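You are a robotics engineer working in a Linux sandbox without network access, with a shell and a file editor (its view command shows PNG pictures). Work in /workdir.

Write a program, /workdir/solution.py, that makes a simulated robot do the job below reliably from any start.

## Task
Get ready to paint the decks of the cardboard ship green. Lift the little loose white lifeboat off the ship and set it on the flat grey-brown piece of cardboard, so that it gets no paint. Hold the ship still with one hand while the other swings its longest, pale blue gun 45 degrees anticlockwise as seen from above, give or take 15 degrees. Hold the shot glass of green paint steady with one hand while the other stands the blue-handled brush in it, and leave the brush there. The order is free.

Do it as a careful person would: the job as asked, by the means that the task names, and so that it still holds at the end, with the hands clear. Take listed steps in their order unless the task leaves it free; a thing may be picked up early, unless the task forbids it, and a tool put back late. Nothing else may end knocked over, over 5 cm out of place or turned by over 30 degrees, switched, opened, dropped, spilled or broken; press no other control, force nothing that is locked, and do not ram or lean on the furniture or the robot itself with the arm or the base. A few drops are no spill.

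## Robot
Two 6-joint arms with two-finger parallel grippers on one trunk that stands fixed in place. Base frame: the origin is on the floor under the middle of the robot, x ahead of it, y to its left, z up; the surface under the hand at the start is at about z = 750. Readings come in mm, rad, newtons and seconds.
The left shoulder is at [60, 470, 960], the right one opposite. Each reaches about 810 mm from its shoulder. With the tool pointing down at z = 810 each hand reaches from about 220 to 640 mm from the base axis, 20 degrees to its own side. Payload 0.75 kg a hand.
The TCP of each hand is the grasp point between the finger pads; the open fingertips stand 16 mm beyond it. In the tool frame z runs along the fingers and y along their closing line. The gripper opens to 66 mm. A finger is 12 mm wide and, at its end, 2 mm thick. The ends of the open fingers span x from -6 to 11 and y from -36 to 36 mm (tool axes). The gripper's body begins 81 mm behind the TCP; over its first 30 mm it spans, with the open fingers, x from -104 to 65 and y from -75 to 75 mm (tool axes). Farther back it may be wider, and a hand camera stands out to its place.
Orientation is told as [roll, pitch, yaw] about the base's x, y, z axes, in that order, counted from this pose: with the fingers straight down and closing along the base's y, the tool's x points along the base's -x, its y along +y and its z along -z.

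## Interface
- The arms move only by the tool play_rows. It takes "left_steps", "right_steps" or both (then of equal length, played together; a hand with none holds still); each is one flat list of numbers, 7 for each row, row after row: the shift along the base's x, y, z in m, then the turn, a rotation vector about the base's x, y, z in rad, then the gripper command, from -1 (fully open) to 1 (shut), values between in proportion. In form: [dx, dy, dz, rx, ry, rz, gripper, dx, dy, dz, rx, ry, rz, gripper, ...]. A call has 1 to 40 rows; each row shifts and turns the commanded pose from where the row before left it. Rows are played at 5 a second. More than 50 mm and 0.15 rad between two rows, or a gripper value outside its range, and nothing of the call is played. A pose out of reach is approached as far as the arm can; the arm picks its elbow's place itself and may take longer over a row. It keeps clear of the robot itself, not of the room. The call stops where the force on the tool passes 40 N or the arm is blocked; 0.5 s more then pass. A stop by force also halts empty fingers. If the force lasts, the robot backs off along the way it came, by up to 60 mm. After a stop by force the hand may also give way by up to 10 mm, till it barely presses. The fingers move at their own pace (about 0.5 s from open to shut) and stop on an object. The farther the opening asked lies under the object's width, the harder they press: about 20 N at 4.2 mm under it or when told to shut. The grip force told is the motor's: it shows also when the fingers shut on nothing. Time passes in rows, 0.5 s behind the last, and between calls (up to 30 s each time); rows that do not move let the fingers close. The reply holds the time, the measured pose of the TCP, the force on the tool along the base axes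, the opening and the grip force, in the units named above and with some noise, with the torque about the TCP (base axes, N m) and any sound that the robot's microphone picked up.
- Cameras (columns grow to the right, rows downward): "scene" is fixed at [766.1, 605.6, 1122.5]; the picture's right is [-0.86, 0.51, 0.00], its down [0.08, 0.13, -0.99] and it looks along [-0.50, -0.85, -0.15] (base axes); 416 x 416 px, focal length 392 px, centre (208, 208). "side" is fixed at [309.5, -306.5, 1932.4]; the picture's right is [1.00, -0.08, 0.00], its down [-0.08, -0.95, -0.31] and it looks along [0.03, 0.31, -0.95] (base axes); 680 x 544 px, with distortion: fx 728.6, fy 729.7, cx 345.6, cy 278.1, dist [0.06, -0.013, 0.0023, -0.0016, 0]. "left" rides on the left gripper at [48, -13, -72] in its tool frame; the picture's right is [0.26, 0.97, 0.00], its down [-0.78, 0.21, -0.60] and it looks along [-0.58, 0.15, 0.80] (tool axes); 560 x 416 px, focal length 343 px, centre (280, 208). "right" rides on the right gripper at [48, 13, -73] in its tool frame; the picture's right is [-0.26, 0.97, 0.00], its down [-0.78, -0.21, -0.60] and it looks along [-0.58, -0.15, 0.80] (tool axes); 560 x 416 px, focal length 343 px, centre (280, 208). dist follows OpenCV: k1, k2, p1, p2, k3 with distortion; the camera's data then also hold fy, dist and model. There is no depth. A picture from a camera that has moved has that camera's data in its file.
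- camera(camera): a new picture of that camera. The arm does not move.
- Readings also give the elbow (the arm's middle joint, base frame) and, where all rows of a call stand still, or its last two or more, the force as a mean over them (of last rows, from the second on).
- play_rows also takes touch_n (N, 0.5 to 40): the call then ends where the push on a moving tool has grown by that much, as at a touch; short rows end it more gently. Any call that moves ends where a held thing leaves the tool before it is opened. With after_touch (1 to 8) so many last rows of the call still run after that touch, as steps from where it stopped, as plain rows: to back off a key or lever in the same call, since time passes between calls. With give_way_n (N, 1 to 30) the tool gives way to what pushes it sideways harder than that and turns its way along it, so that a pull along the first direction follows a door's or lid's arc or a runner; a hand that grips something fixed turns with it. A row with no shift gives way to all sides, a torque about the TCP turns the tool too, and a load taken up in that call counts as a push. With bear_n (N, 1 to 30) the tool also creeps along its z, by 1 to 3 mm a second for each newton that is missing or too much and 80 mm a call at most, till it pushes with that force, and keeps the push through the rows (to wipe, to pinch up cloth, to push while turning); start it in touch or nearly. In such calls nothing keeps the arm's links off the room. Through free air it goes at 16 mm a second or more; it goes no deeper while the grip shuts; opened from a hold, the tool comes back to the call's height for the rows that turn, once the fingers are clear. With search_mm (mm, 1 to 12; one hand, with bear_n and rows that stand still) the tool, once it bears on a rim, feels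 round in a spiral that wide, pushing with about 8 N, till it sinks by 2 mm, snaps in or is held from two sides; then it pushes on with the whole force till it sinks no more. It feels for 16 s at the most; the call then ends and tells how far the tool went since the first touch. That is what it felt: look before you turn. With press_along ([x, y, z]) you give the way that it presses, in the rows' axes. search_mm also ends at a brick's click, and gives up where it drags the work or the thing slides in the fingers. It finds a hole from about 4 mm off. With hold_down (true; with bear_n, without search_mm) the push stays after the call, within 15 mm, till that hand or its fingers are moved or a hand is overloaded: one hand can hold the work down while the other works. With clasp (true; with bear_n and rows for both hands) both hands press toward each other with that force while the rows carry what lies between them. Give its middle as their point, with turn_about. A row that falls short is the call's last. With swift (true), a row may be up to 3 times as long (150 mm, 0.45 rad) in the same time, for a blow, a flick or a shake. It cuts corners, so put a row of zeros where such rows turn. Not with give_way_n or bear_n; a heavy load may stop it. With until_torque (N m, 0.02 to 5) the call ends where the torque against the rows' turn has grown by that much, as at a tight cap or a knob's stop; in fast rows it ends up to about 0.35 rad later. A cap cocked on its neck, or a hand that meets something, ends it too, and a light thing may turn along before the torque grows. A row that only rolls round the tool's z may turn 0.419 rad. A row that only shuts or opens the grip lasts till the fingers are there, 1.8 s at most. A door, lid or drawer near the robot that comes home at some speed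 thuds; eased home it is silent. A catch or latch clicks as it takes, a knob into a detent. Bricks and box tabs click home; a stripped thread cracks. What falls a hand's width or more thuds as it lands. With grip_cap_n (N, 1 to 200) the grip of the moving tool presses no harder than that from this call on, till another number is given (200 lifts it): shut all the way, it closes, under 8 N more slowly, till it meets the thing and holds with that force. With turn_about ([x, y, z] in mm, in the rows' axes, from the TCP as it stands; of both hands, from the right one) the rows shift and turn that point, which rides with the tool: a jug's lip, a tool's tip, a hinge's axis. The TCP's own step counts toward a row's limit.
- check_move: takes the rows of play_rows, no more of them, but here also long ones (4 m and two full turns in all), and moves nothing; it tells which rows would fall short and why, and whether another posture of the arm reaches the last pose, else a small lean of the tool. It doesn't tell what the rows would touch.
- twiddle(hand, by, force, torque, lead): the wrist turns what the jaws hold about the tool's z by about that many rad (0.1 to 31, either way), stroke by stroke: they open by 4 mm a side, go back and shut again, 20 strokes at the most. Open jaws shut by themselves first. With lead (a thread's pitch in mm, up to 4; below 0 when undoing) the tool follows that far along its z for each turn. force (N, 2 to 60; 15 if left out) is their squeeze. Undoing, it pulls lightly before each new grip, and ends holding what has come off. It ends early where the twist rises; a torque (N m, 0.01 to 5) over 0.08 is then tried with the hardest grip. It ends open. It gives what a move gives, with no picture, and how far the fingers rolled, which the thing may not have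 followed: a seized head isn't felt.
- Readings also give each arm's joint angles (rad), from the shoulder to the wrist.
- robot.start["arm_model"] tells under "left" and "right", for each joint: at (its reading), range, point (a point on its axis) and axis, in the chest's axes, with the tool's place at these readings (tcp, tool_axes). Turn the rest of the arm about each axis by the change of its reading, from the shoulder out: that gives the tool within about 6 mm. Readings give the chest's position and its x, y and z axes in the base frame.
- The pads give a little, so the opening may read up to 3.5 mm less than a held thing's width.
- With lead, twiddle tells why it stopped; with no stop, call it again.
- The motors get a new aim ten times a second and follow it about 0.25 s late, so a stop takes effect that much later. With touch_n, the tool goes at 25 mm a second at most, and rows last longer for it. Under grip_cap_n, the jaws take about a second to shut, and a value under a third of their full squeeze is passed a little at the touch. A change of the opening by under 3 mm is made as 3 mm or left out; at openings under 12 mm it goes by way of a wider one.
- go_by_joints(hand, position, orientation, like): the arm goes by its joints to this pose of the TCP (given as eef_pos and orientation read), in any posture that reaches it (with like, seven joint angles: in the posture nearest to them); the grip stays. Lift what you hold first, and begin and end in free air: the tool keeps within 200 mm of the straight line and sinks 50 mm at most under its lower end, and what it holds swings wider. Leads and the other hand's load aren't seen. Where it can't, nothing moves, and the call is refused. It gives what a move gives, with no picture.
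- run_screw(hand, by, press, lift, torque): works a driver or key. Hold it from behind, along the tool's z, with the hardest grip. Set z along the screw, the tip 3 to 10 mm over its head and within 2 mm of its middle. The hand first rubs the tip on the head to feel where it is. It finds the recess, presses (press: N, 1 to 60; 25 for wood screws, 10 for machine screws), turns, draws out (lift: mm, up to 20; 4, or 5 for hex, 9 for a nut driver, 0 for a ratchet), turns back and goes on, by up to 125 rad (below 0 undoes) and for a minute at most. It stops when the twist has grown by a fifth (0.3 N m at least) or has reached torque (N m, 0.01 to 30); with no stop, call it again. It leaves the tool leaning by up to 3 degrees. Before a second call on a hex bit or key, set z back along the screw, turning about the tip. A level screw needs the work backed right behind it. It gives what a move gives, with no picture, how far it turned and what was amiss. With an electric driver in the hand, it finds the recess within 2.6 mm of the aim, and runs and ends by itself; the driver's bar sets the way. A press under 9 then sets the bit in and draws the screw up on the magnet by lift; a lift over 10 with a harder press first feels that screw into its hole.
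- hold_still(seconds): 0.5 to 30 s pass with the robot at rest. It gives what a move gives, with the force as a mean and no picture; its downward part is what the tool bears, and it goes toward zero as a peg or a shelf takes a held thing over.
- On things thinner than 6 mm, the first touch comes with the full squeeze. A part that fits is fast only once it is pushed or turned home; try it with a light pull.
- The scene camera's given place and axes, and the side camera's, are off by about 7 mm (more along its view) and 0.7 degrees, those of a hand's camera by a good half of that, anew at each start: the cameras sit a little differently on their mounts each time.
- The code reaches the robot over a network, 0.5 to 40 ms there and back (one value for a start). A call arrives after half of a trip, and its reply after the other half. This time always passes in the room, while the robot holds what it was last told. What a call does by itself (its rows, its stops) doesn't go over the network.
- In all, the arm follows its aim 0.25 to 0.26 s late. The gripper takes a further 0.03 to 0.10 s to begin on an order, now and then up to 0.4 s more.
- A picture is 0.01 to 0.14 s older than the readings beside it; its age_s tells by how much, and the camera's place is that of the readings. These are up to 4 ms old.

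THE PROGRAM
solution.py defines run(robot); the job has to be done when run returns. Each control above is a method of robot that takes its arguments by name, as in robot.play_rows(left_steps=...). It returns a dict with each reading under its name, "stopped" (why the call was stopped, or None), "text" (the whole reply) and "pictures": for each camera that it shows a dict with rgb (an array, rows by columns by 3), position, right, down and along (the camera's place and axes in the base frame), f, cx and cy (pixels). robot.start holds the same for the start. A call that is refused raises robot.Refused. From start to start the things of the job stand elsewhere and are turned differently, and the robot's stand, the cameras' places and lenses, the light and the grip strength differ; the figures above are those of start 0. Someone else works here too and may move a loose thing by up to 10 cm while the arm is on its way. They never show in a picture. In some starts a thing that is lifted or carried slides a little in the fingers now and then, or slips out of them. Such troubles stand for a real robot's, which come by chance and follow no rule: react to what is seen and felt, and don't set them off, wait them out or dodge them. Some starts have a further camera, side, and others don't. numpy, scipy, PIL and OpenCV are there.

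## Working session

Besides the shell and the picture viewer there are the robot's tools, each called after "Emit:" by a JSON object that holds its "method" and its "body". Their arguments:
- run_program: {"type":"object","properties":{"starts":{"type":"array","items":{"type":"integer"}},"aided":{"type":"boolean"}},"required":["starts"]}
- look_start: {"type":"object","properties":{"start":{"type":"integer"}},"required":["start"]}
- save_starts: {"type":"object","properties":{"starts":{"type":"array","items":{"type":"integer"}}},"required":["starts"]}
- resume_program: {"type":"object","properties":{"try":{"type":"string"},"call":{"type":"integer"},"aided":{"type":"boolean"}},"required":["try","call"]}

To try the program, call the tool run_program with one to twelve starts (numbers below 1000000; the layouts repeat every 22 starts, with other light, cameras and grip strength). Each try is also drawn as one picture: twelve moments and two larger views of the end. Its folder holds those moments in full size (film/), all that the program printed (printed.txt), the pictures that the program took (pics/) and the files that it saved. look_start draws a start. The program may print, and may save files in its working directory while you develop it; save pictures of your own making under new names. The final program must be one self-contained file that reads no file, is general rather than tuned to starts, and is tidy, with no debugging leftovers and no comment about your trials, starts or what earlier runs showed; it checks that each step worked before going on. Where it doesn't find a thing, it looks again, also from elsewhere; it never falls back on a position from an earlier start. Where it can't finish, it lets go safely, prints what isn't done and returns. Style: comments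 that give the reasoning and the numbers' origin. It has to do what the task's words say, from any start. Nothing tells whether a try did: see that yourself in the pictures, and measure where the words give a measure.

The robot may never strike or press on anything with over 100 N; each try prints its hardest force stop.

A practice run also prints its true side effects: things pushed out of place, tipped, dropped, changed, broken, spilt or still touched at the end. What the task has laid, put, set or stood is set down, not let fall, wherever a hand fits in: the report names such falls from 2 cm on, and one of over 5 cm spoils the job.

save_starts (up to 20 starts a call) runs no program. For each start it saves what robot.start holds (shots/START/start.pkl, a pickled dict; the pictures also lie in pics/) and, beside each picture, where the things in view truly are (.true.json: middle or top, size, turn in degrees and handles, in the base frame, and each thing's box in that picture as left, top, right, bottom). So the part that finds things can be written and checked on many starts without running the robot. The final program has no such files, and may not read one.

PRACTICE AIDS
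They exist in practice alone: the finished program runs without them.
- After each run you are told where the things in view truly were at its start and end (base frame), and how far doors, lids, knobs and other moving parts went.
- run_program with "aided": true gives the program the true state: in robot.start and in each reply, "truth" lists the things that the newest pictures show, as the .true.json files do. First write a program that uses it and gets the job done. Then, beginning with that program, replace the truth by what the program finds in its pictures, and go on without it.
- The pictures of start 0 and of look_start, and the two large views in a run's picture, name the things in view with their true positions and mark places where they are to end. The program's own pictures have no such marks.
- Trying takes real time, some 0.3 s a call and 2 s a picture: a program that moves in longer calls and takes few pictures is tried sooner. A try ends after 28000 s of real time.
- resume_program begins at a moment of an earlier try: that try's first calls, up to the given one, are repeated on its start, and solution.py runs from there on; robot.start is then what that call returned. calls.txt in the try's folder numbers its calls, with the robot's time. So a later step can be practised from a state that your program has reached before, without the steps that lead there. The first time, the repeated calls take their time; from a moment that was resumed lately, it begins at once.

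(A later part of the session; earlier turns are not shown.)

View /workdir/view/a.png

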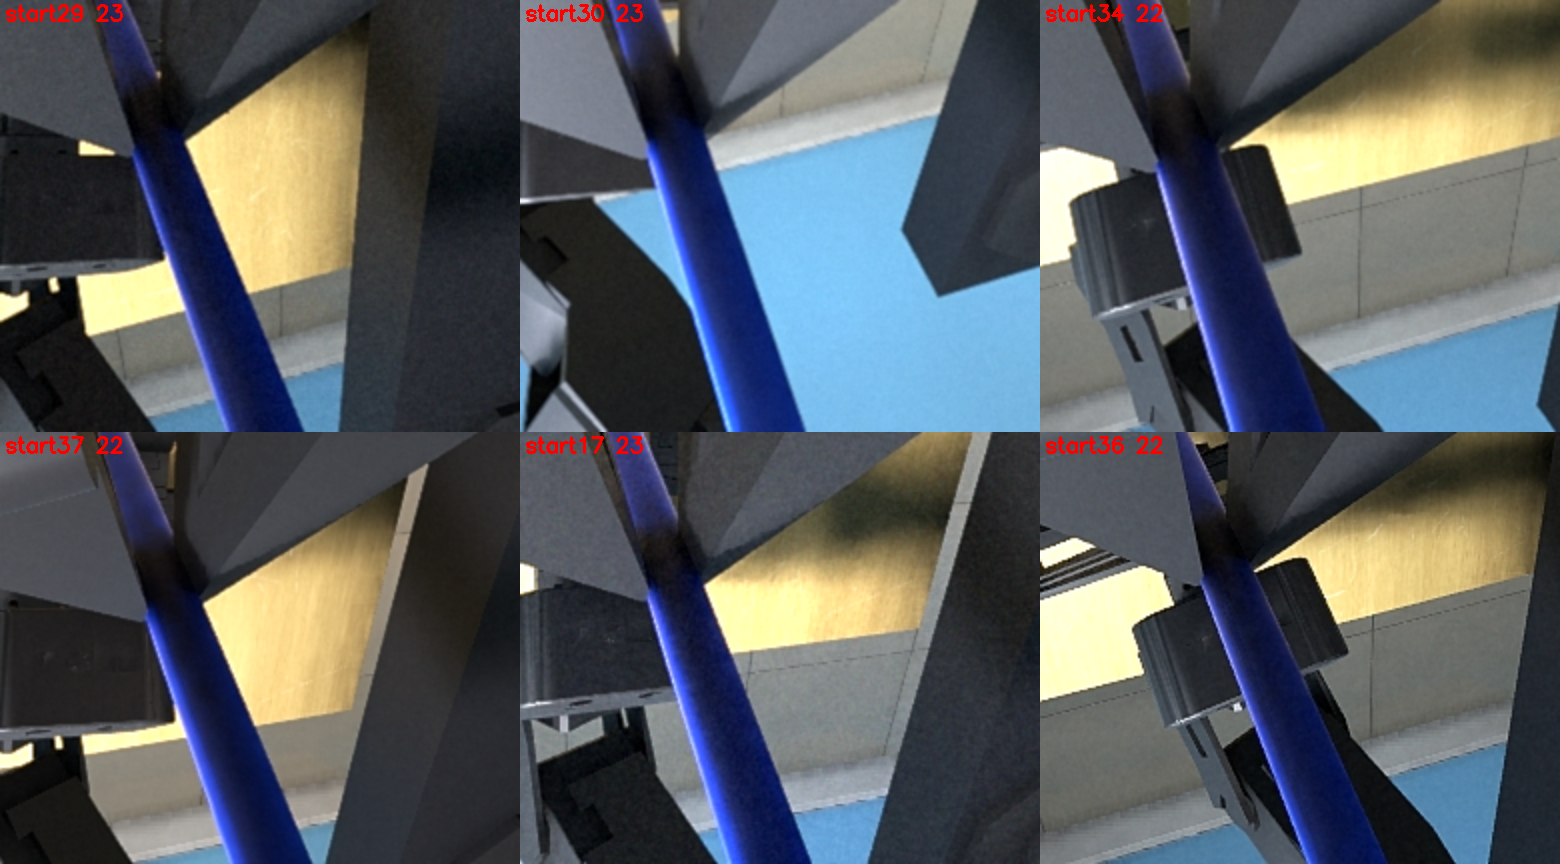

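```bash
cd /workdir; wc -l src/*; cat src/a_geometry.py src/b_views.py
```

```text
  157 src/a_geometry.py
  382 src/b_views.py
  258 src/c_things.py
   71 src/d_room.py
  193 src/e_arm.py
  196 src/f_search.py
  378 src/g_job.py
 1635 total
import copy
import itertools
from collections import namedtuple

import cv2
import numpy as np
from scipy.ndimage import map_coordinates
from scipy.optimize import least_squares
from scipy.spatial.transform import Rotation


class Trouble(Exception):
    """A step did not work; the text says what was seen or felt."""


# --------------------------------------------------------------------------------------
# Geometry. Lengths are in mm and angles in rad, in the base frame unless said otherwise.
# --------------------------------------------------------------------------------------

DEG = np.pi / 180
UP = np.array([0.0, 0.0, 1.0])
TOOL_DOWN = np.diag([-1.0, 1.0, -1.0])  # the tool's axes at orientation [0, 0, 0]


def unit(v):
    return np.asarray(v, float) / np.linalg.norm(v)


def turn(vector):
    """Rotation matrix of a rotation vector."""
    return cv2.Rodrigues(np.asarray(vector, float))[0]


def turn_vector(matrix):
    return Rotation.from_matrix(matrix).as_rotvec()


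def about_y(angle):
    c, s = np.cos(angle), np.sin(angle)
    return np.array([[c, 0, s], [0, 1, 0], [-s, 0, c]])


def about_z(angle):
    c, s = np.cos(angle), np.sin(angle)
    return np.array([[c, -s, 0], [s, c, 0], [0, 0, 1]])


def level(azimuth):
    """Horizontal unit vector."""
    return np.array([np.cos(azimuth), np.sin(azimuth), 0.0])


def azimuth_of(v):
    return np.arctan2(v[1], v[0])


def wrap(angle):
    return (angle + np.pi) % (2 * np.pi) - np.pi


def aim(azimuth, tilt, roll=0.0):
    """Tool axes for fingers that lean by tilt from straight down toward azimuth. Without
    roll they close level, and the hand's camera is on the low, near side."""
    return about_z(azimuth) @ about_y(-tilt) @ about_z(roll) @ TOOL_DOWN


class Pose(namedtuple("Pose", "p R")):
    """Origin and axes of a frame."""

    def to_base(self, points):
        return np.asarray(points, float) @ self.R.T + self.p

    def to_own(self, points):
        return (np.asarray(points, float) - self.p) @ self.R

    def carry(self, own):
        """The pose in the base frame of a frame that is fixed in this one."""
        return Pose(self.to_base(own.p), self.R @ own.R)

    def relate(self, other):
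        """The pose of another frame in this one."""
        return Pose(self.to_own(other.p), self.R.T @ other.R)

    def shifted(self, by):
        return Pose(self.p + by, self.R)

    def toward(self, other, share):
        return Pose(self.p + share * (other.p - self.p),
                    turn(share * turn_vector(other.R @ self.R.T)) @ self.R)

    def apart(self, other):
        """Distance and angle between two poses."""
        return np.linalg.norm(other.p - self.p), np.linalg.norm(turn_vector(other.R @ self.R.T))


def pose_with(own_point, base_point, axes):
    """The pose with these axes that brings a point of its own to a point of the base frame."""
    return Pose(np.asarray(base_point, float) - axes @ own_point, axes)


JOINTS = [0, 1, 3, 4, 5, 6]  # of the seven readings, the third belongs to no joint


class Chain:
    """An arm's kinematics: waist, shoulder, elbow and a spherical wrist (roll, pitch, roll)."""

    def __init__(self, start, hand):
        model = start["arm_model"][hand]
        points = np.array(model["point"])[JOINTS]
        at = np.array(model["at"])[JOINTS]
        mirror = np.sign(model["axis"][0][2])
        upper = points[2] - points[1]
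        self.signs = np.array([mirror, 1, 1, mirror, 1, mirror])
        self.limits = np.array(model["range"])[JOINTS]
        self.shoulder = points[1] + np.round(start["chest position"])
        self.upper = np.linalg.norm(upper)
        self.crank = np.arctan2(upper @ level(mirror * at[0]), upper[2]) - at[1]
        self.fore = np.linalg.norm(points[4] - points[2])
        self.hand = np.linalg.norm(model["tcp"] - points[4])

    def links(self, joints):
        """The tool's pose, and a point and the axis of every joint."""
        q = joints * self.signs
        waist = about_z(q[0])
        elbow = self.shoulder + self.upper * (waist @ about_y(q[1] + self.crank))[:, 2]
        fore = waist @ about_y(q[1] + q[2]) @ about_z(q[3])
        wrist = elbow + self.fore * fore[:, 2]
        tool = fore @ about_y(q[4]) @ about_z(q[5])
        points = np.array([self.shoulder, self.shoulder, elbow, wrist, wrist, wrist])
        axes = np.array([UP, waist[:, 1], waist[:, 1], fore[:, 2], fore[:, 1], tool[:, 2]])
        return Pose(wrist + self.hand * tool[:, 2], tool), points, axes * self.signs[:, None]

    def pose(self, joints):
        return self.links(joints)[0]

    def solve(self, pose):
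        """Joint angles with the wrist bent the way it is at the start; None if out of reach."""
        reach = pose.p - self.hand * pose.R[:, 2] - self.shoulder
        cosine = (reach @ reach - self.upper ** 2 - self.fore ** 2) / (2 * self.upper * self.fore)
        if abs(cosine) >= 1:
            return None
        bend, waist = np.arccos(cosine), azimuth_of(reach)
        upper = (np.arctan2(np.hypot(*reach[:2]), reach[2])
                 - np.arctan2(self.fore * np.sin(bend), self.upper + self.fore * cosine))
        rest = (about_z(waist) @ about_y(upper + bend)).T @ pose.R
        return self.signs * [waist, upper - self.crank, bend + self.crank,
                             np.arctan2(rest[1, 2], rest[0, 2]), np.arccos(np.clip(rest[2, 2], -1, 1)),
                             np.arctan2(rest[2, 1], -rest[2, 0])]

    def ease(self, joints):
        """How far (rad) a posture is from the joints' stops and from a straight elbow or wrist.
        The margins cover the joints' offsets (to 6 degrees in the wrist) and their commands' lead."""
        if joints is None:
            return -np.inf
        stops = np.minimum(joints - self.limits[:, 0], self.limits[:, 1] - joints)
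        stops -= [0.08, 0.045, 0.06, 0.13, 0.13, 0.13]
        return min(stops.min(), joints[2] - self.crank - 0.3, joints[4] - 0.3)


# --------------------------------------------------------------------------------------
# Pictures of the hand cameras, and self-calibration.
#
# The fingertips and cameras lie degrees away from where the motors say, far too much for a
# boat 10 mm high. Nearly all of it is a constant offset of each joint and of each camera on
# its mount. The fingers in the picture give the mount. The table's grain and scratches give
# the joints' offsets: a spot must lie at the same place from whichever posture it is seen.
# --------------------------------------------------------------------------------------

TABLE = 750.0  # told height of the table; the calibration refines it
FULL_GAP = 66.0
TIP = np.array([3.8, 0.0, 16.0])  # middle of the fingers' ends, tool frame
# A finger's outline as its camera sees it (tool frame, y counted from the inner face): the
# edge on the far side, the end, the ridge on the near side. Measured in calibrated pictures.
FINGER_OUTLINE = np.array([[-11.3, 2.5, -14], [-1.4, 0, 16], [9.0, 0, 16], [15.1, 13.2, -14]])
# Ranges of View.tints. Over twelve lightings and 24 cameras, bare cardboard lay at
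# (-0.08, -0.33), white cardboard at (-0.22, -0.46), both within 0.06, green paint at
# (under -0.65, -0.2 to 0), and the brush's handle under -1 in green/blue.
SHADES = {
    "wood": [(-0.16, 0.2), (-0.17, 0.3), (-1.7, 9)],
    "pale": [(-0.42, 0.08), (-0.68, -0.2), (-1.0, 9)],
    "white": [(-0.42, -0.14), (-0.68, -0.37), (-0.7, 9)],
    "green": [(-9, -0.45), (-0.4, 0.5), (-9, 9)],
    "blue": [(-9, 9), (-9, -0.9), (-9, 9)],
}


def finger_outlines(gap):
    return [(FINGER_OUTLINE + [0, gap / 2, 0]) * [1, side, 1] for side in (-1, 1)]


def blur(image, sigma):
    return cv2.GaussianBlur(image, (0, 0), sigma)


def sample(image, pixels):
    """The image, interpolated at an array of (column, row) pairs."""
    if image.ndim == 3:
        return np.stack([sample(image[..., k], pixels) for k in range(image.shape[2])], -1)
    return map_coordinates(image, [pixels[..., 1], pixels[..., 0]], order=1, mode="nearest")


class Patch:
    """A level grid of square cells; columns run along x and rows along y."""

    def __init__(self, low, high, cell=1.0):
        self.low, self.cell = np.array(low[:2], float), cell
        self.size = tuple(int(n) for n in np.ceil((np.array(high[:2]) - self.low) / cell))

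    def places(self, cells, z):
        cells = np.asarray(cells, float)
        return np.concatenate([self.low + cells * self.cell, np.full(cells.shape[:-1] + (1,), z)], -1)


class View:
    """A picture of a hand's camera with the joint readings that go with it."""

    def __init__(self, hand, picture, joints, gap):
        self.hand, self.joints, self.gap = hand, joints, gap
        self.rgb = picture["rgb"]
        # Pixel centres have whole numbers here, hence the half pixel.
        self.focal, self.centre = picture["f"], np.array([picture["cx"], picture["cy"]]) - 0.5
        self.told = Pose(np.array(picture["position"]), Rotation.from_matrix(
            np.c_[picture["right"], picture["down"], picture["along"]]).as_matrix())
        self.slack = np.zeros(6)  # what the arm's model leaves unexplained: a shift and a turn
        self.camera = self.told
        self.free = np.ones(self.rgb.shape[:2], np.uint8)  # 0 where the fingers hide the room
        # In logarithms, light and shade only add the same to all three colours, and a
        # camera's colour cast only adds a constant to each.
        self.log = np.log(self.rgb.astype(np.float32) + 6)
        self.wood = np.zeros(3, np.float32)  # the table's colour in this camera

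    def pixels(self, points, camera=None):
        own = (camera or self.camera).to_own(points)
        return own[..., :2] / np.maximum(own[..., 2:], 1e-3) * self.focal + self.centre

    def seen_by(self, frame):
        """The same view, with its camera's pose counted in another frame."""
        view = copy.copy(self)
        view.camera = frame.relate(self.camera)
        return view

    def sees(self, points):
        """Which points lie in the picture and are not behind a finger."""
        u = np.round(self.pixels(points))
        inside = ((u >= 2) & (u < np.array(self.free.shape[::-1]) - 2)).all(-1)
        u = np.where(inside[..., None], u, 0).astype(int)
        return inside & (self.free[u[..., 1], u[..., 0]] > 0)

    def mask_fingers(self, mount):
        for outline in finger_outlines(self.gap):
            u = self.pixels(outline, mount)
            corners = [u[1] + 900 * unit(u[0] - u[1]), u[1], u[2], u[2] + 900 * unit(u[3] - u[2])]
            cv2.fillPoly(self.free, [np.round(corners).astype(np.int32)], 0)
        self.free = cv2.erode(self.free, np.ones((9, 9), np.uint8))

    def from_above(self, image, patch, z):
        """The image redrawn on a patch at height z; 0 where the picture does not reach."""
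        to_base = np.array([[patch.cell, 0, patch.low[0]], [0, patch.cell, patch.low[1]], [0, 0, z]])
        to_base[:, 2] -= self.camera.p
        lens = np.array([[self.focal, 0, self.centre[0]], [0, self.focal, self.centre[1]], [0, 0, 1]])
        to_pixels = lens @ self.camera.R.T @ to_base
        redrawn = cv2.warpPerspective(image, to_pixels, patch.size,
                                      flags=cv2.INTER_LINEAR | cv2.WARP_INVERSE_MAP)
        rows, columns = np.ogrid[:patch.size[1], :patch.size[0]]
        redrawn[to_pixels[2, 0] * columns + to_pixels[2, 1] * rows + to_pixels[2, 2] <= 0] = 0
        return redrawn

    def seen_from_above(self, patch, z, coarsest=2.6):
        """The patch's cells that the picture shows with pixels of at most that many mm."""
        rows, columns = np.ogrid[:patch.size[1], :patch.size[0]]
        x, y = patch.low[0] + columns * patch.cell, patch.low[1] + rows * patch.cell
        eye = self.camera.p
        far2 = (x - eye[0]) ** 2 + (y - eye[1]) ** 2 + (z - eye[2]) ** 2
        sharp = far2 < coarsest * self.focal * (eye[2] - z)
        return (self.from_above(self.free.astype(np.float32), patch, z) > 0.99) & sharp

    def tints(self, sigma):
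        """Log red/green, green/blue and brightness, each counted from the table's. The first
        two depend neither on the light's strength nor on the camera's colour cast."""
        red, green, blue = cv2.split(blur(self.log, sigma) - self.wood)
        return red - green, green - blue, green

    def shade(self, name):
        """From 0 to 1, how well each pixel fits one of the SHADES."""
        fit = 1.0
        for tint, (low, high) in zip(self.tints(0.8), SHADES[name]):
            fit = np.minimum(fit, np.minimum(tint - low, high - tint) / 0.08 + 0.5)
        return np.maximum(fit, 0)

    def edge_field(self, sigma):
        """Cosine and sine of twice the edges' angle, times a strength that is full for any edge
        well over the grain (0.02 a pixel), and smoothed over sigma pixels."""
        smooth = blur(self.log, 0.8)
        dx, dy = (cv2.Sobel(smooth, -1, k, 1 - k, scale=1 / 8) for k in (1, 0))
        xx, yy, xy = (dx * dx).mean(2), (dy * dy).mean(2), (dx * dy).mean(2)
        field = np.dstack([yy - xx, -2 * xy]) * (self.free / (xx + yy + 0.02 ** 2))[..., None]
        return blur(field.astype(np.float32), sigma)

    def slope_field(self, sigma):
        """The way in which the picture's blue gets brighter, likewise of full length at any edge."""
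        smooth = blur(self.log[..., 2], 0.8)
        slope = np.dstack([cv2.Sobel(smooth, -1, k, 1 - k, scale=1 / 8) for k in (1, 0)])
        return blur(slope * (self.free / np.sqrt((slope ** 2).sum(2) + 0.02 ** 2))[..., None], sigma)


WORK_AREA = Patch((160, -520), (800, 330))


class Grain:
    """The table's fine texture in one view, seen from above and evened out in contrast."""
    HALF = 20  # half the side of a matched square: it holds a few scratches or specks

    def __init__(self, view, z):
        self.view, self.z, self.camera = view, z, view.camera
        bare = cv2.morphologyEx((view.shade("wood") > 0.5).astype(np.uint8), cv2.MORPH_CLOSE, np.ones((7, 7)))
        bare = cv2.erode(bare, np.ones((9, 9)))
        mask = view.seen_from_above(WORK_AREA, z)
        mask = (mask & (view.from_above(bare.astype(np.float32), WORK_AREA, z) > 0.99)).astype(np.float32)
        grey = view.from_above(blur(view.log.mean(2), 0.5), WORK_AREA, z)

        def mean(image, sigma):
            return blur(image * mask, sigma) / (blur(mask, sigma) + 1e-4)

        fine = (mean(grey, 0.9) - mean(grey, 3.5)) * mask
        fine -= 0.8 * cv2.blur(fine, (1, 31)) * mask  # long streaks of grain match anywhere along y
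        self.image = np.clip(fine / (np.sqrt(mean(fine ** 2, 12)) + 1e-3), -4, 4)
        self.cover = cv2.blur(mask, (2 * self.HALF, 2 * self.HALF))

    def overlap(self, other):
        return np.count_nonzero((self.cover[::10, ::10] > 0.8) & (other.cover[::10, ::10] > 0.8))

    def rays(self, cells):
        return self.camera.to_own(WORK_AREA.places(cells, self.z))

    def match(self, other, reach):
        """Rays of both cameras to the same spots, sought within reach; None if too few agree."""
        h, edge, pairs = self.HALF, self.HALF + reach, []
        for y in range(edge, self.image.shape[0] - edge, 22):
            for x in range(edge, self.image.shape[1] - edge, 22):
                if self.cover[y, x] < 0.8 or other.cover[y, x] < 0.6:
                    continue
                fit = cv2.matchTemplate(other.image[y - edge:y + edge + 1, x - edge:x + edge + 1] + 1e-3,
                                        self.image[y - h:y + h + 1, x - h:x + h + 1], cv2.TM_CCORR_NORMED)
                _, best, _, (i, j) = cv2.minMaxLoc(fit)
                if 0.25 < best < 1 and 0 < i < 2 * reach and 0 < j < 2 * reach:
                    pairs.append([x, y, x + i - reach + peak_shift(fit[j, i - 1:i + 2]),
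                                  y + j - reach + peak_shift(fit[j - 1:j + 2, i])])
        if len(pairs) < 9:
            return None
        pairs = np.array(pairs)
        _, agree = cv2.findHomography(pairs[:, :2], pairs[:, 2:], cv2.RANSAC, 0.5 + reach / 30)
        if agree is None or agree.sum() < max(9, 0.25 * len(pairs)):
            return None
        pairs = pairs[agree.ravel() > 0]
        return self.rays(pairs[:, :2]), other.rays(pairs[:, 2:])


def peak_shift(three):
    """Where the parabola through three values peaks, counted from the middle one."""
    return (three[0] - three[2]) / (2 * (three[0] + three[2] - 2 * three[1]) - 1e-9)


def nudged(pose, twist, about=None):
    """The pose shifted by twist[:3] and turned by twist[3:] about a point (its origin if none)."""
    about = pose.p if about is None else about
    spin = turn(twist[3:])
    return Pose(about + spin @ (pose.p - about) + twist[:3], spin @ pose.R)


def mount_from_fingers(views, chain):
    """The camera's pose in the tool frame, from the open fingers' outline against the table."""
    view = views[0]
    tool = chain.pose(view.joints)
    told = Pose(tool.to_own(view.told.p), tool.R.T @ view.told.R)
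    # The fingers stay put while the room moves behind them, so they alone stay dark.
    red = blur(np.percentile([v.log[..., 0] for v in views], 75, axis=0).astype(np.float32), 0.6)
    red = np.exp(red)
    edges = [(outline[k], outline[k + 1], outline.mean(0))
             for outline in finger_outlines(FULL_GAP) for k in range(3)]
    spread = np.array([5.0] * 3 + [0.4 * DEG] * 3)  # as told for the hand cameras
    twist = np.zeros(6)
    for reach in (45, 25, 10, 4):
        mount, found = nudged(told, twist), []
        steps = np.arange(-reach, reach + 0.1, 0.25)
        for a, b, middle in edges:
            u = view.pixels(np.linspace(a, b, 14)[2:-2], mount)
            normal = unit(u[-1] - u[0])[::-1] * [-1, 1]
            normal *= np.sign(normal @ (u[0] - view.pixels(middle, mount)))
            profile = sample(red, u[:, None] + steps[:, None] * normal)
            rise = profile[:, 6:] - profile[:, :-6]
            found.append(u + steps[3:-3][rise.argmax(1)][:, None] * normal)

        def misfit(x):
            gaps = []
            for (a, b, _), points in zip(edges, found):
                u = view.pixels([a, b], nudged(told, x))
                gaps.append((points - u[0]) @ (unit(u[1] - u[0])[::-1] * [-1, 1]))
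            return np.r_[np.concatenate(gaps) / (reach / 4), x / spread]

        fit = least_squares(misfit, twist, loss="cauchy", x_scale=spread)
        twist = fit.x
    if np.median(np.abs(fit.fun[:-6])) > 1:
        raise Trouble(f"the {view.hand} camera does not show its fingers clearly")
    return nudged(told, twist)


class Calibration:
    """Joint offsets, camera mounts and the table's height, fitted to all views so far."""
    # Expected sizes: the joints' offsets (mostly in the wrist), then a shift of the mount and
    # its turn about the fingertips (the fingers have fixed all but that turn).
    ARM_SPREAD = np.r_[np.array([1.5, 1, 1, 4, 3, 3]) * DEG, [0.3] * 3, [0.3 * DEG] * 3]
    # The joints are read to 0.001 rad, which leaves each view this much play of its own.
    VIEW_SPREAD = np.r_[[0.4] * 3, [0.06 * DEG] * 3]
    TABLE_SPREAD = 2.0
    MATCH_SPREAD = 0.4

    def __init__(self, chains):
        self.chains = chains
        self.errors = {hand: np.zeros(12) for hand in chains}
        self.mounts, self.wood = {}, {}
        self.table = TABLE
        self.views, self.grains, self.links = [], {}, {}

    def offsets(self, hand):
        return self.errors[hand][:6]

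    def mount(self, hand):
        return nudged(self.mounts[hand], self.errors[hand][6:], TIP)

    def place(self, view):
        """Sets the view's camera; returns how it moves (shift, turn) with the arm's 12 errors."""
        tool, points, axes = self.chains[view.hand].links(view.joints + self.offsets(view.hand))
        mount = self.mount(view.hand)
        view.camera = nudged(Pose(tool.to_base(mount.p), tool.R @ mount.R), view.slack)
        pivots = np.r_[points, [tool.to_base(TIP)] * 3]
        axes = np.r_[axes, tool.R.T]
        turns = np.c_[np.cross(axes, view.camera.p - pivots), axes]
        return np.r_[turns[:6], np.c_[tool.R.T, np.zeros((3, 3))], turns[6:]].T

    def tool_in(self, view):
        """Where the tool truly was when the view was taken."""
        mount = self.mount(view.hand)
        axes = view.camera.R @ mount.R.T
        return pose_with(mount.p, view.camera.p, axes)

    def start(self, views):
        """Calibrates from scratch; the search narrows as the offsets become known."""
        self.views = list(views)
        for hand, chain in self.chains.items():
            own = [view for view in views if view.hand == hand]
            self.mounts[hand] = mount_from_fingers(own, chain)
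            for view in own:
                view.mask_fingers(self.mount(hand))
                self.place(view)
            # The things cover little of the work area, so its median colour is the table's.
            self.wood[hand] = np.median(np.concatenate(
                [view.from_above(view.log, WORK_AREA, TABLE)[view.seen_from_above(WORK_AREA, TABLE, 1.5)]
                 for view in own]), 0)
            for view in own:
                view.wood = self.wood[hand]
        for reach in (45, 25, 8, 3):
            self.grains = {view: Grain(view, self.table) for view in views}
            self.links = {}
            for a, b in itertools.combinations(views, 2):
                self.link(a, b, reach)
            self.adjust(reach / 8)

    def add(self, view):
        """Places a later view by the arm's model and refines both by the table in it."""
        view.wood = self.wood[view.hand]
        view.mask_fingers(self.mount(view.hand))
        self.place(view)
        grain = Grain(view, self.table)
        best = sorted(self.grains, key=lambda other: -grain.overlap(self.grains[other]))[:6]
        self.grains[view] = grain
        if sum(self.link(view, other, 7) for other in best):
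            self.views.append(view)
            self.adjust(self.MATCH_SPREAD)
        else:
            del self.grains[view]

    def link(self, a, b, reach):
        rays = self.grains[a].match(self.grains[b], reach)
        if rays is not None:
            self.links[a, b] = rays
        return rays is not None

    def landing(self, view, rays):
        """Where rays meet the table, and how that moves with the camera and the table's height."""
        arms = rays @ view.camera.R.T
        arms *= (self.table - view.camera.p[2]) / arms[:, 2:]
        slope = arms[:, :2] / arms[:, 2:]
        by_shift = np.concatenate([np.tile(np.eye(2), (len(rays), 1, 1)), -slope[..., None]], 2)
        by_turn = np.cross(arms[:, None], by_shift)
        return view.camera.p[:2] + arms[:, :2], np.concatenate([by_shift, by_turn], 2), slope

    def adjust(self, tolerance):
        """Gauss-Newton on all links; matches that miss by more than the tolerance count less."""
        hands, count = list(self.chains), len(self.views)
        first = {view: 6 * k for k, view in enumerate(self.views)}
        spread = np.r_[np.tile(self.VIEW_SPREAD, count), self.TABLE_SPREAD,
                       np.tile(self.ARM_SPREAD, len(hands))]
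        size = 6 * count + 1
        for round_ in range(8 if tolerance > self.MATCH_SPREAD else 3):
            chain_rule = np.eye(size, len(spread))
            for view, k in first.items():
                column = size + 12 * hands.index(view.hand)
                chain_rule[k:k + 6, column:column + 12] = self.place(view)
            normal, gradient = np.zeros((size, size)), np.zeros(size)
            soft = max(self.MATCH_SPREAD, tolerance * 4 * 0.5 ** round_)
            for (a, b), (rays_a, rays_b) in self.links.items():
                spot_a, move_a, slope_a = self.landing(a, rays_a)
                spot_b, move_b, slope_b = self.landing(b, rays_b)
                miss = spot_a - spot_b
                weight = (soft ** 2 + (miss ** 2).sum(1))[:, None] ** -0.5
                move = np.concatenate([move_a, -move_b, (slope_a - slope_b)[..., None]], 2)
                move = (move * weight[..., None]).reshape(-1, 13)
                index = np.r_[first[a]:first[a] + 6, first[b]:first[b] + 6, size - 1]
                normal[np.ix_(index, index)] += move.T @ move
                gradient[index] += move.T @ (miss * weight).ravel()
            x = np.concatenate([v.slack for v in self.views] + [[self.table - TABLE]]
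                               + [self.errors[hand] for hand in hands])
            normal = chain_rule.T @ normal @ chain_rule + np.diag(spread ** -2)
            x -= np.linalg.solve(normal, chain_rule.T @ gradient + x / spread ** 2)
            self.table = TABLE + x[size - 1]
            for k, hand in enumerate(hands):
                self.errors[hand] = x[size + 12 * k:size + 12 * k + 12]
            for view, k in first.items():
                view.slack = x[k:k + 6]
        for view in self.views:
            self.place(view)
        self.doubt = np.linalg.inv(normal)[size:, size:]

    def uncertainty(self, hand, joints):
        """Standard deviation (mm) of the fingertips' place in that posture."""
        tool, points, axes = self.chains[hand].links(joints)
        move = np.cross(axes, tool.to_base(TIP) - points).T
        k = 12 * list(self.chains).index(hand)
        return np.sqrt(np.trace(move @ self.doubt[k:k + 6, k:k + 6] @ move.T))
```

```bash
cd /workdir; cat src/c_things.py src/d_room.py
```

```text
# --------------------------------------------------------------------------------------
# Finding things: roughly by their colours, then finely by their edges.
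#
# A thing's own frame stands on what the thing stands on, with x toward its bow or bristles
# and z up. All sizes were measured in calibrated close-ups.
# --------------------------------------------------------------------------------------

def rectangle(x0, x1, y0, y1):
    return np.mgrid[x0:x1:0.5, y0:y1:0.5].reshape(2, -1).T + 0.25


def ring(inner, outer):
    points = rectangle(-outer, outer, -outer, outer)
    radius = np.linalg.norm(points, axis=1)
    return points[(inner <= radius) & (radius <= outer)]


def border(half_x, half_y, width):
    points = rectangle(-half_x - width, half_x + width, -half_y - width, half_y + width)
    return points[(np.abs(points) > [half_x, half_y]).any(1)]


def standing(x, y, z, yaw):
    return Pose(np.array([x, y, z], float), about_z(yaw))


def heading(pose):
    return azimuth_of(pose.R[:, 0])


class Colours:
    """Level areas of a thing: (shade, height, points, weight). A negative weight marks where
    the shade must not be. Seen from above at the right height, all views agree on them.
    A cell counts for a pose or against it; one that no view shows counts neither way."""

    def __init__(self, *areas):
        self.areas = areas
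        self.radius = max(np.linalg.norm(points, axis=1).max() for _, _, points, _ in areas)
        self.weight = sum(abs(weight) for *_, weight in areas)

    def spot(self, views, centre, reach, yaws, cell):
        """The best pose within reach (x, y) of the centre, and its fit, which is 1 at best."""
        half = int(self.radius / cell) + 1
        extent = np.array(reach) + half * cell
        patch = Patch(centre[:2] - extent, centre[:2] + extent + cell, cell)
        maps = {}
        for shade, z in {area[:2] for area in self.areas}:
            total = count = 0
            for view in views:
                seen = view.seen_from_above(patch, centre[2] + z, 3.5)
                if seen.any():
                    image = 2 * blur(view.shade(shade), cell / 2) - 1
                    total, count = total + seen * view.from_above(image, patch, centre[2] + z), count + seen
            maps[shade, z] = (np.zeros(patch.size[::-1]) + total / np.maximum(count, 1)).astype(np.float32)
        bins = (np.arange(-half, half + 2) - 0.5) * cell
        best = None, -np.inf
        for yaw in yaws:
            kernels = dict.fromkeys(maps, 0)
            for shade, z, points, weight in self.areas:
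                x, y = about_z(yaw)[:2, :2] @ points[::1 + int(cell ** 2)].T
                kernels[shade, z] += weight / self.weight / len(x) * np.histogram2d(y, x, (bins, bins))[0]
            fits = sum(cv2.matchTemplate(maps[key], kernels[key].astype(np.float32), cv2.TM_CCORR)
                       for key in maps)
            _, fit, _, place = cv2.minMaxLoc(fits)
            if fit > best[1]:
                best = standing(*patch.places(np.add(place, half), centre[2]), yaw), fit
        return best


class Lines:
    """Points along lines of a thing, to be laid over pictures. A subclass says what shows there."""

    def __init__(self, lines, spacing):
        points, ways, owners = [], [], []
        for owner, line in enumerate(lines):
            for a, b in zip(np.array(line[:-1], float), line[1:]):
                count = max(1, round(np.linalg.norm(b - a) / spacing))
                points += [a + (b - a) * (k + 0.5) / count for k in range(count)]
                ways += [unit(b - a)] * count
                owners += [owner] * count
        self.points, self.ways, self.owners = np.array(points), np.array(ways), np.array(owners)
        self.radius = np.sqrt((self.points[:, :2] ** 2).sum(1).mean())

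    def laid(self, view, origins, axes, radii=0.0):
        """For each of the origins: the points' pixels, the lines' angles there, and pixels per mm.
        Of a rod with some radius, the camera sees the near side."""
        points, ways = origins + self.points @ axes.T, self.ways @ axes.T
        near = np.cross(np.cross(ways, view.camera.p - points.mean(0)), ways)
        points = points + near * (radii / np.linalg.norm(near, axis=1))[:, None]
        u = view.pixels(points)
        way = view.pixels(points + ways) - u
        depth = np.maximum(view.camera.to_own(points)[..., 2], 1)
        return u, np.arctan2(way[..., 1], way[..., 0]), view.focal / depth

    def fits(self, views, pose, shifts, turns, step):
        """For each turn and shift from the pose, how much of the lines the views show (0 to 1)."""
        total, count = np.zeros((len(turns), len(shifts))), 0
        for view in views:
            points = pose.to_base(self.points)
            seen = points[view.sees(points)]
            if len(seen) < 0.1 * len(points):
                continue
            count += max(len(seen), 0.5 * len(points))
            field = self.field(view, step, view.focal / np.linalg.norm(seen - view.camera.p, axis=1).mean())
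            for k, angle in enumerate(turns):
                total[k] += self.shown(view, field, pose.p + shifts[:, None], pose.R @ about_z(angle))
        return total / max(count, 1)

    def fit(self, views, pose, reach=(0, 0, 0), swing=0.0, step=0.3, toll=0.0):
        """The best pose within reach (along its own axes) and swing (about its own z) of the
        given one, on ever finer grids; and its fit, less the toll for each mm that it lies off."""
        start, limits = pose, np.array([*reach, swing * self.radius])
        while True:
            *ranges, arcs = (step * np.arange(-count, count + 1) for count in np.ceil(limits / step))
            shifts, turns = np.array(list(itertools.product(*ranges))) @ pose.R.T, arcs / self.radius
            fits = self.fits(views, pose, shifts, turns, step)
            fits -= toll * np.hypot(np.linalg.norm(pose.p + shifts - start.p, axis=1),
                                    self.radius * heading(start.relate(pose)) + arcs[:, None])
            k, j = np.unravel_index(fits.argmax(), fits.shape)
            if fits.max() > 0:
                pose = Pose(pose.p + shifts[j], pose.R @ about_z(turns[k]))
            if step < 0.4:
                return pose, fits.max()
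            limits, step = step * (limits > 0), step / 2


def lookup(field, pixels):
    return cv2.remap(field, pixels.astype(np.float32), None, cv2.INTER_LINEAR)


class Edges(Lines):
    """Polylines along a thing's edges, whichever side of them is the brighter."""

    def field(self, view, step, scale):
        return view.edge_field(max(0.5, 0.4 * step * scale))

    def shown(self, view, field, origins, axes):
        u, angle, _ = self.laid(view, origins, axes)
        found = lookup(field, u)
        return (found[..., 0] * np.cos(2 * angle) + found[..., 1] * np.sin(2 * angle)).sum(1)


class Hull(Lines):
    """A white solid between two outlines, in a frame of some pose. The faces that look up are
    brighter than what lies round it, and those that overhang are darker."""

    def __init__(self, top, bottom, pose):
        top, bottom, lid = pose.to_base(top), pose.to_base(bottom), pose.R[:, 2]
        sides = np.cross(bottom - top, np.roll(top, -1, 0) - top)
        edges, faces = [], []  # for each edge, the normals of the faces on its left and right
        for k in range(len(top)):
            edges += [(top[k - 1], top[k]), (bottom[k - 1], bottom[k]), (top[k], bottom[k])]
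            faces += [(lid, sides[k - 1]), (sides[k - 1], -lid), (sides[k], sides[k - 1])]
        super().__init__(edges, 3)
        self.faces = np.array(faces)[self.owners]

    def field(self, view, step, scale):
        return view.slope_field(max(0.5, 0.4 * step * scale))

    def shown(self, view, field, origins, axes):
        u, angle, _ = self.laid(view, origins, axes)
        found = lookup(field, u)
        leftward = found[..., 0] * np.sin(angle) - found[..., 1] * np.cos(angle)
        facing = np.einsum("ok,pfk->opf", (view.camera.p - origins[:, 0]) @ axes, self.faces) > 0
        contrast = (facing * np.sign(self.faces[..., 2])) @ [1, -1]
        return len(self.points) * (leftward * contrast).sum(1) / np.abs(contrast).sum(1)


class Rods(Lines):
    """Rods that are lower in a tint than what lies on either side, whatever that is: (from, to,
    width, which tint, typical contrast, weight). A negative weight marks where such a rod has ended."""

    def __init__(self, *rods):
        super().__init__([rod[:2] for rod in rods], 2)
        self.width, self.tint, self.contrast, self.weight = np.array([rod[2:] for rod in rods])[self.owners].T

    def field(self, view, step, scale):
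        return np.dstack(view.tints(max(0.6, scale * max(0.4 * step, 0.15 * self.width.min())))[:2])

    def shown(self, view, field, origins, axes):
        u, angle, scale = self.laid(view, origins, axes, np.where(self.tint, self.width / 2, 1.5))
        aside = (self.width * scale)[..., None] * np.dstack([-np.sin(angle), np.cos(angle)])
        found = np.array([lookup(field, u + share * aside) for share in (-0.8, -0.15, 0.15, 0.8)])
        found = np.where(self.tint, found[..., 1], found[..., 0])
        depth = np.minimum(found[0], found[3]) - (found[1] + found[2]) / 2
        return np.tanh(np.maximum(depth, 0) / self.contrast) @ self.weight


DECK = 50.0  # height of the aft deck, where the lifeboat lies
SHIP_COLOURS = Colours(("pale", DECK, rectangle(-200, -110, -26, 26), 0.35),
                       ("pale", DECK, rectangle(105, 160, -15, 15), 0.25),
                       ("green", 100, rectangle(-15, 42, 0, 24), 0.4),
                       ("pale", DECK, rectangle(-240, -215, -30, 30), -0.15),
                       ("pale", DECK, rectangle(-200, -130, 42, 60), -0.15),
                       ("pale", DECK, rectangle(-200, -130, -60, -42), -0.15))
SHIP_EDGES = Edges([
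    [(-104, 30.4, 50), (-203, 28.2, 52)], [(-104, -29.3, 51), (-203, -32.2, 49)],  # aft rails
    [(-199.1, -30, 53), (-210.1, 29.5, 56)],
    [(-100.4, -29, 52), (-101.1, 29, 52)],  # foot of the deckhouse
    [(-24.2, 15.7, 75), (-18.3, 9.8, 145)], [(-24.7, -12.8, 75), (-21.2, -7.6, 145)],  # tower
    [(3.2, 12.8, 103), (0.1, 10.8, 145)], [(-24, 14.3, 146), (3, 13, 144)],
    [(-17, 26.2, 105), (31, 29.8, 101.5), (34.4, 31.5, 72)],  # bridge
    [(33.2, -27.2, 101), (5, -26.4, 103)], [(42.6, 15, 101), (42.1, -20, 100.4)],
    [(-10, 28.8, 86.4), (35, 32.1, 86)],
    [(90, -26.4, 45.4), (132, -25.6, 47.6)], [(90, 34.6, 44.7), (132, 33.9, 48.3)],  # foredeck
    [(-123.4, 40, 2.5), (-124, 66, 2.5)], [(-120, 70, 2.5), (-92, 70.3, 2.5)],  # feet
    [(56, 70.5, 3), (84, 71.5, 2.5)],
], 4)
TOWER_EDGES = Edges([[(-22.5, 14.5, 95), (-18.5, 11.7, 140)], [(-23.7, -11.4, 95), (-21.3, -8.4, 140)]], 2)

# The gun's frame stands under its pivot. The barrel is 4.3 mm thick and rises by 12 degrees.
GUN_PIVOT = np.array([70.5, 3.4, 0.0])


def barrel(radius):
    return np.array([radius, 0, 95.3 + 0.208 * radius])


RED_GREEN, GREEN_BLUE = 0, 1
BARREL = Rods((barrel(14), barrel(73), 4.4, RED_GREEN, 0.12, 1))
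BOAT_TOP = np.array([(23, 0, 10), (13, 8, 10), (-20.5, 8, 10), (-22.5, 0, 10), (-20.5, -8, 10), (13, -8, 10)])
BOAT_BOTTOM = np.array([(18.5, 0, 0), (10, 4.8, 0), (-17.5, 4.8, 0), (-19, 0, 0), (-17.5, -4.8, 0), (10, -4.8, 0)])
BOAT_ROLLS = np.array([0, 72, -72, 180]) * DEG  # upright, on either side, keel up


def resting_boat(roll):
    """The lifeboat's pose in a level frame under its middle, when it lies rolled by that much."""
    axes = turn([roll, 0, 0])
    corners = np.r_[BOAT_TOP, BOAT_BOTTOM] @ axes.T
    return Pose(-np.array([0, corners[:, 1].mean(), corners[:, 2].min()]), axes)


BOAT_HULLS = [Hull(BOAT_TOP, BOAT_BOTTOM, resting_boat(roll)) for roll in BOAT_ROLLS]
BOAT_EDGES = Edges([[*BOAT_TOP, BOAT_TOP[0]]], 2)
BOAT_WHITE = np.array(list(itertools.product(range(-17, 13, 3), (-4.5, 0, 4.5), [10])))  # only its top is
BOAT_COLOURS = Colours(("white", 8, rectangle(-20, 18, -6, 6), 1), ("white", 8, border(28, 14, 8), -1))
PANEL = 2.0  # its thickness
PANEL_COLOURS = Colours(("pale", PANEL, rectangle(-75, 75, -45, 45), 1), ("pale", PANEL, border(77, 47, 15), -0.7))
BRUSH_COLOURS = Colours(("blue", 4, rectangle(-125, 76, -2.5, 2.5), 0.7),
                        ("green", 4, rectangle(92, 126, -4, 4), 0.3),
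                        ("blue", 4, rectangle(78, 100, -4, 4), -0.2),
                        ("green", 4, rectangle(128, 140, -4, 4), -0.1),
                        ("blue", 4, rectangle(-125, 76, 7, 12), -0.4),
                        ("blue", 4, rectangle(-125, 76, -12, -7), -0.4))
# Along the brush: blue handle from -127 to 76, steel ferrule, green bristles from 92 to 126.
# The rods lie on the x axis, so that they also serve for the brush in the air.
BRUSH_AXIS, BRUSH_TIP = 3.6, np.array([126.0, 0, 0])
BRISTLE_ROD = ((94, 0, 0), (124, 0, 0), 9, RED_GREEN, 0.7, 1)
BRISTLES = Rods(BRISTLE_ROD)
BRUSH_RODS = Rods(((-40, 0, 0), (76, 0, 0), 7.2, GREEN_BLUE, 0.9, 1), ((76, 0, 0), (88, 0, 0), 7.2, GREEN_BLUE, 0.9, -1),
                  BRISTLE_ROD, ((126, 0, 0), (136, 0, 0), 9, RED_GREEN, 0.7, -1))
# The handle's end at the ferrule, in a frame of its own there.
FERRULE = np.array([74.0, 0, 0])
HANDLE_END = Rods(((-30, 0, 0), (0, 0, 0), 7.2, GREEN_BLUE, 0.9, 1), ((0, 0, 0), (10, 0, 0), 7.2, GREEN_BLUE, 0.9, -1))
GLASS_COLOURS = Colours(("green", 20, ring(0, 16), 1), ("green", 20, ring(25, 36), -1.3))
GLASS_EDGES = Edges([[20.3 * level(angle) + 50 * UP for angle in np.linspace(0, 2 * np.pi, 37)]], 4)


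# --------------------------------------------------------------------------------------
# Keeping clear: the things are boxes (x, y and z from and to, in their own frames) and the
# arms are spheres (x, y, z, radius).
# --------------------------------------------------------------------------------------

BOXES = {
    "table": [(-2000, 2000, -2000, 2000, -500, 0)],
    "stand": [(-500, 168, -900, 900, 0, 86)],  # the plate that the arms stand on
    "ship": [(-212, 211, -33, 35, 0, DECK), (-124, -88, -71, 71, 0, 5), (52, 88, -71, 71, 0, 5),
             (-101, 100, -34, 36, 0, 88), (-18, 45, -29, 33, 0, 105),  # deckhouses, bridge
             (-122, -100, -23, -17, 73, 83), (-122, -100, 11, 18, 73, 83),  # small aft guns
             (-26, 4, -12, 14, 0, 143), (-31, 10, -15, 17, 143, 210),  # tower, mast and flag
             (-700, -310, -250, 150, 0, 52), (-700, -330, -250, -20, 0, 90)],  # sponge, pots and jar astern
    "gun": [(-10, 76, -4, 4, 92, 114)],
    "glass": [(-22, 22, -15, 15, 0, 50), (-15, 15, -22, 22, 0, 50)],
    "brush": [(-127, 126, -5, 5, -4, 4)],
}


def hand_spheres(gap):
    """The gripper in its tool frame, from its told size and from pictures. The radii hold a
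    margin that grows from nothing at the fingertips to about 6 mm at the body."""
    finger = np.array([(-0.4, 1, 15, 1), (8, 1, 15, 1), (-1, 2, 4, 4.5), (7, 3, 4, 5), (-5, 4, -14, 8),
                       (8, 7, -14, 9), (0, 8, -35, 20), (0, 8, -60, 25)]) + [0, gap / 2, 0, 0]
    body = [(0, y, -92, 33) for y in (-52, -18, 18, 52)]  # the fingers' rail
    body += [(57, 13, -92, 20), (57, -13, -92, 20), (-55, 0, -118, 28), (-92, 0, -125, 38)]  # cameras and bracket
    body += [(0, 0, z, 46) for z in (-130, -165, -200)]  # motor and wrist
    return np.r_[finger, finger * [1, -1, 1, 1], body]


def rod(a, b, radius, count):
    return np.c_[np.linspace(a, b, count), np.full(count, radius)]


def moved(spheres, pose):
    return np.c_[pose.to_base(spheres[:, :3]), spheres[:, 3]]


def gap_between(these, those):
    return (np.linalg.norm(these[:, None, :3] - those[:, :3], axis=2) - these[:, 3:] - those[:, 3]).min()


class Room(dict):
    """The pose of each thing by name, as it was last seen."""

    def clearance(self, spheres, without=()):
        least = np.inf
        for name, pose in self.items():
            if name in BOXES and name not in without:
                boxes, own = np.array(BOXES[name]), pose.to_own(spheres[:, :3])[:, None]
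                outside = np.maximum(boxes[:, 0::2] - own, own - boxes[:, 1::2])
                distance = np.linalg.norm(np.maximum(outside, 0), axis=2) + np.minimum(outside.max(2), 0)
                least = min(least, (distance.min(1) - spheres[:, 3]).min())
        return least


def best_of(options, leeway, what):
    """The first option that has leeway (mm) to spare; else the one that lacks least, as long
    as the margins in the spheres cover that."""
    best, most = None, -5
    for option in options:
        spare = leeway(option)
        if spare >= 0:
            return option
        if spare > most:
            best, most = option, spare
    if best is None:
        raise Trouble(f"there is no room {what}")
    return best
```

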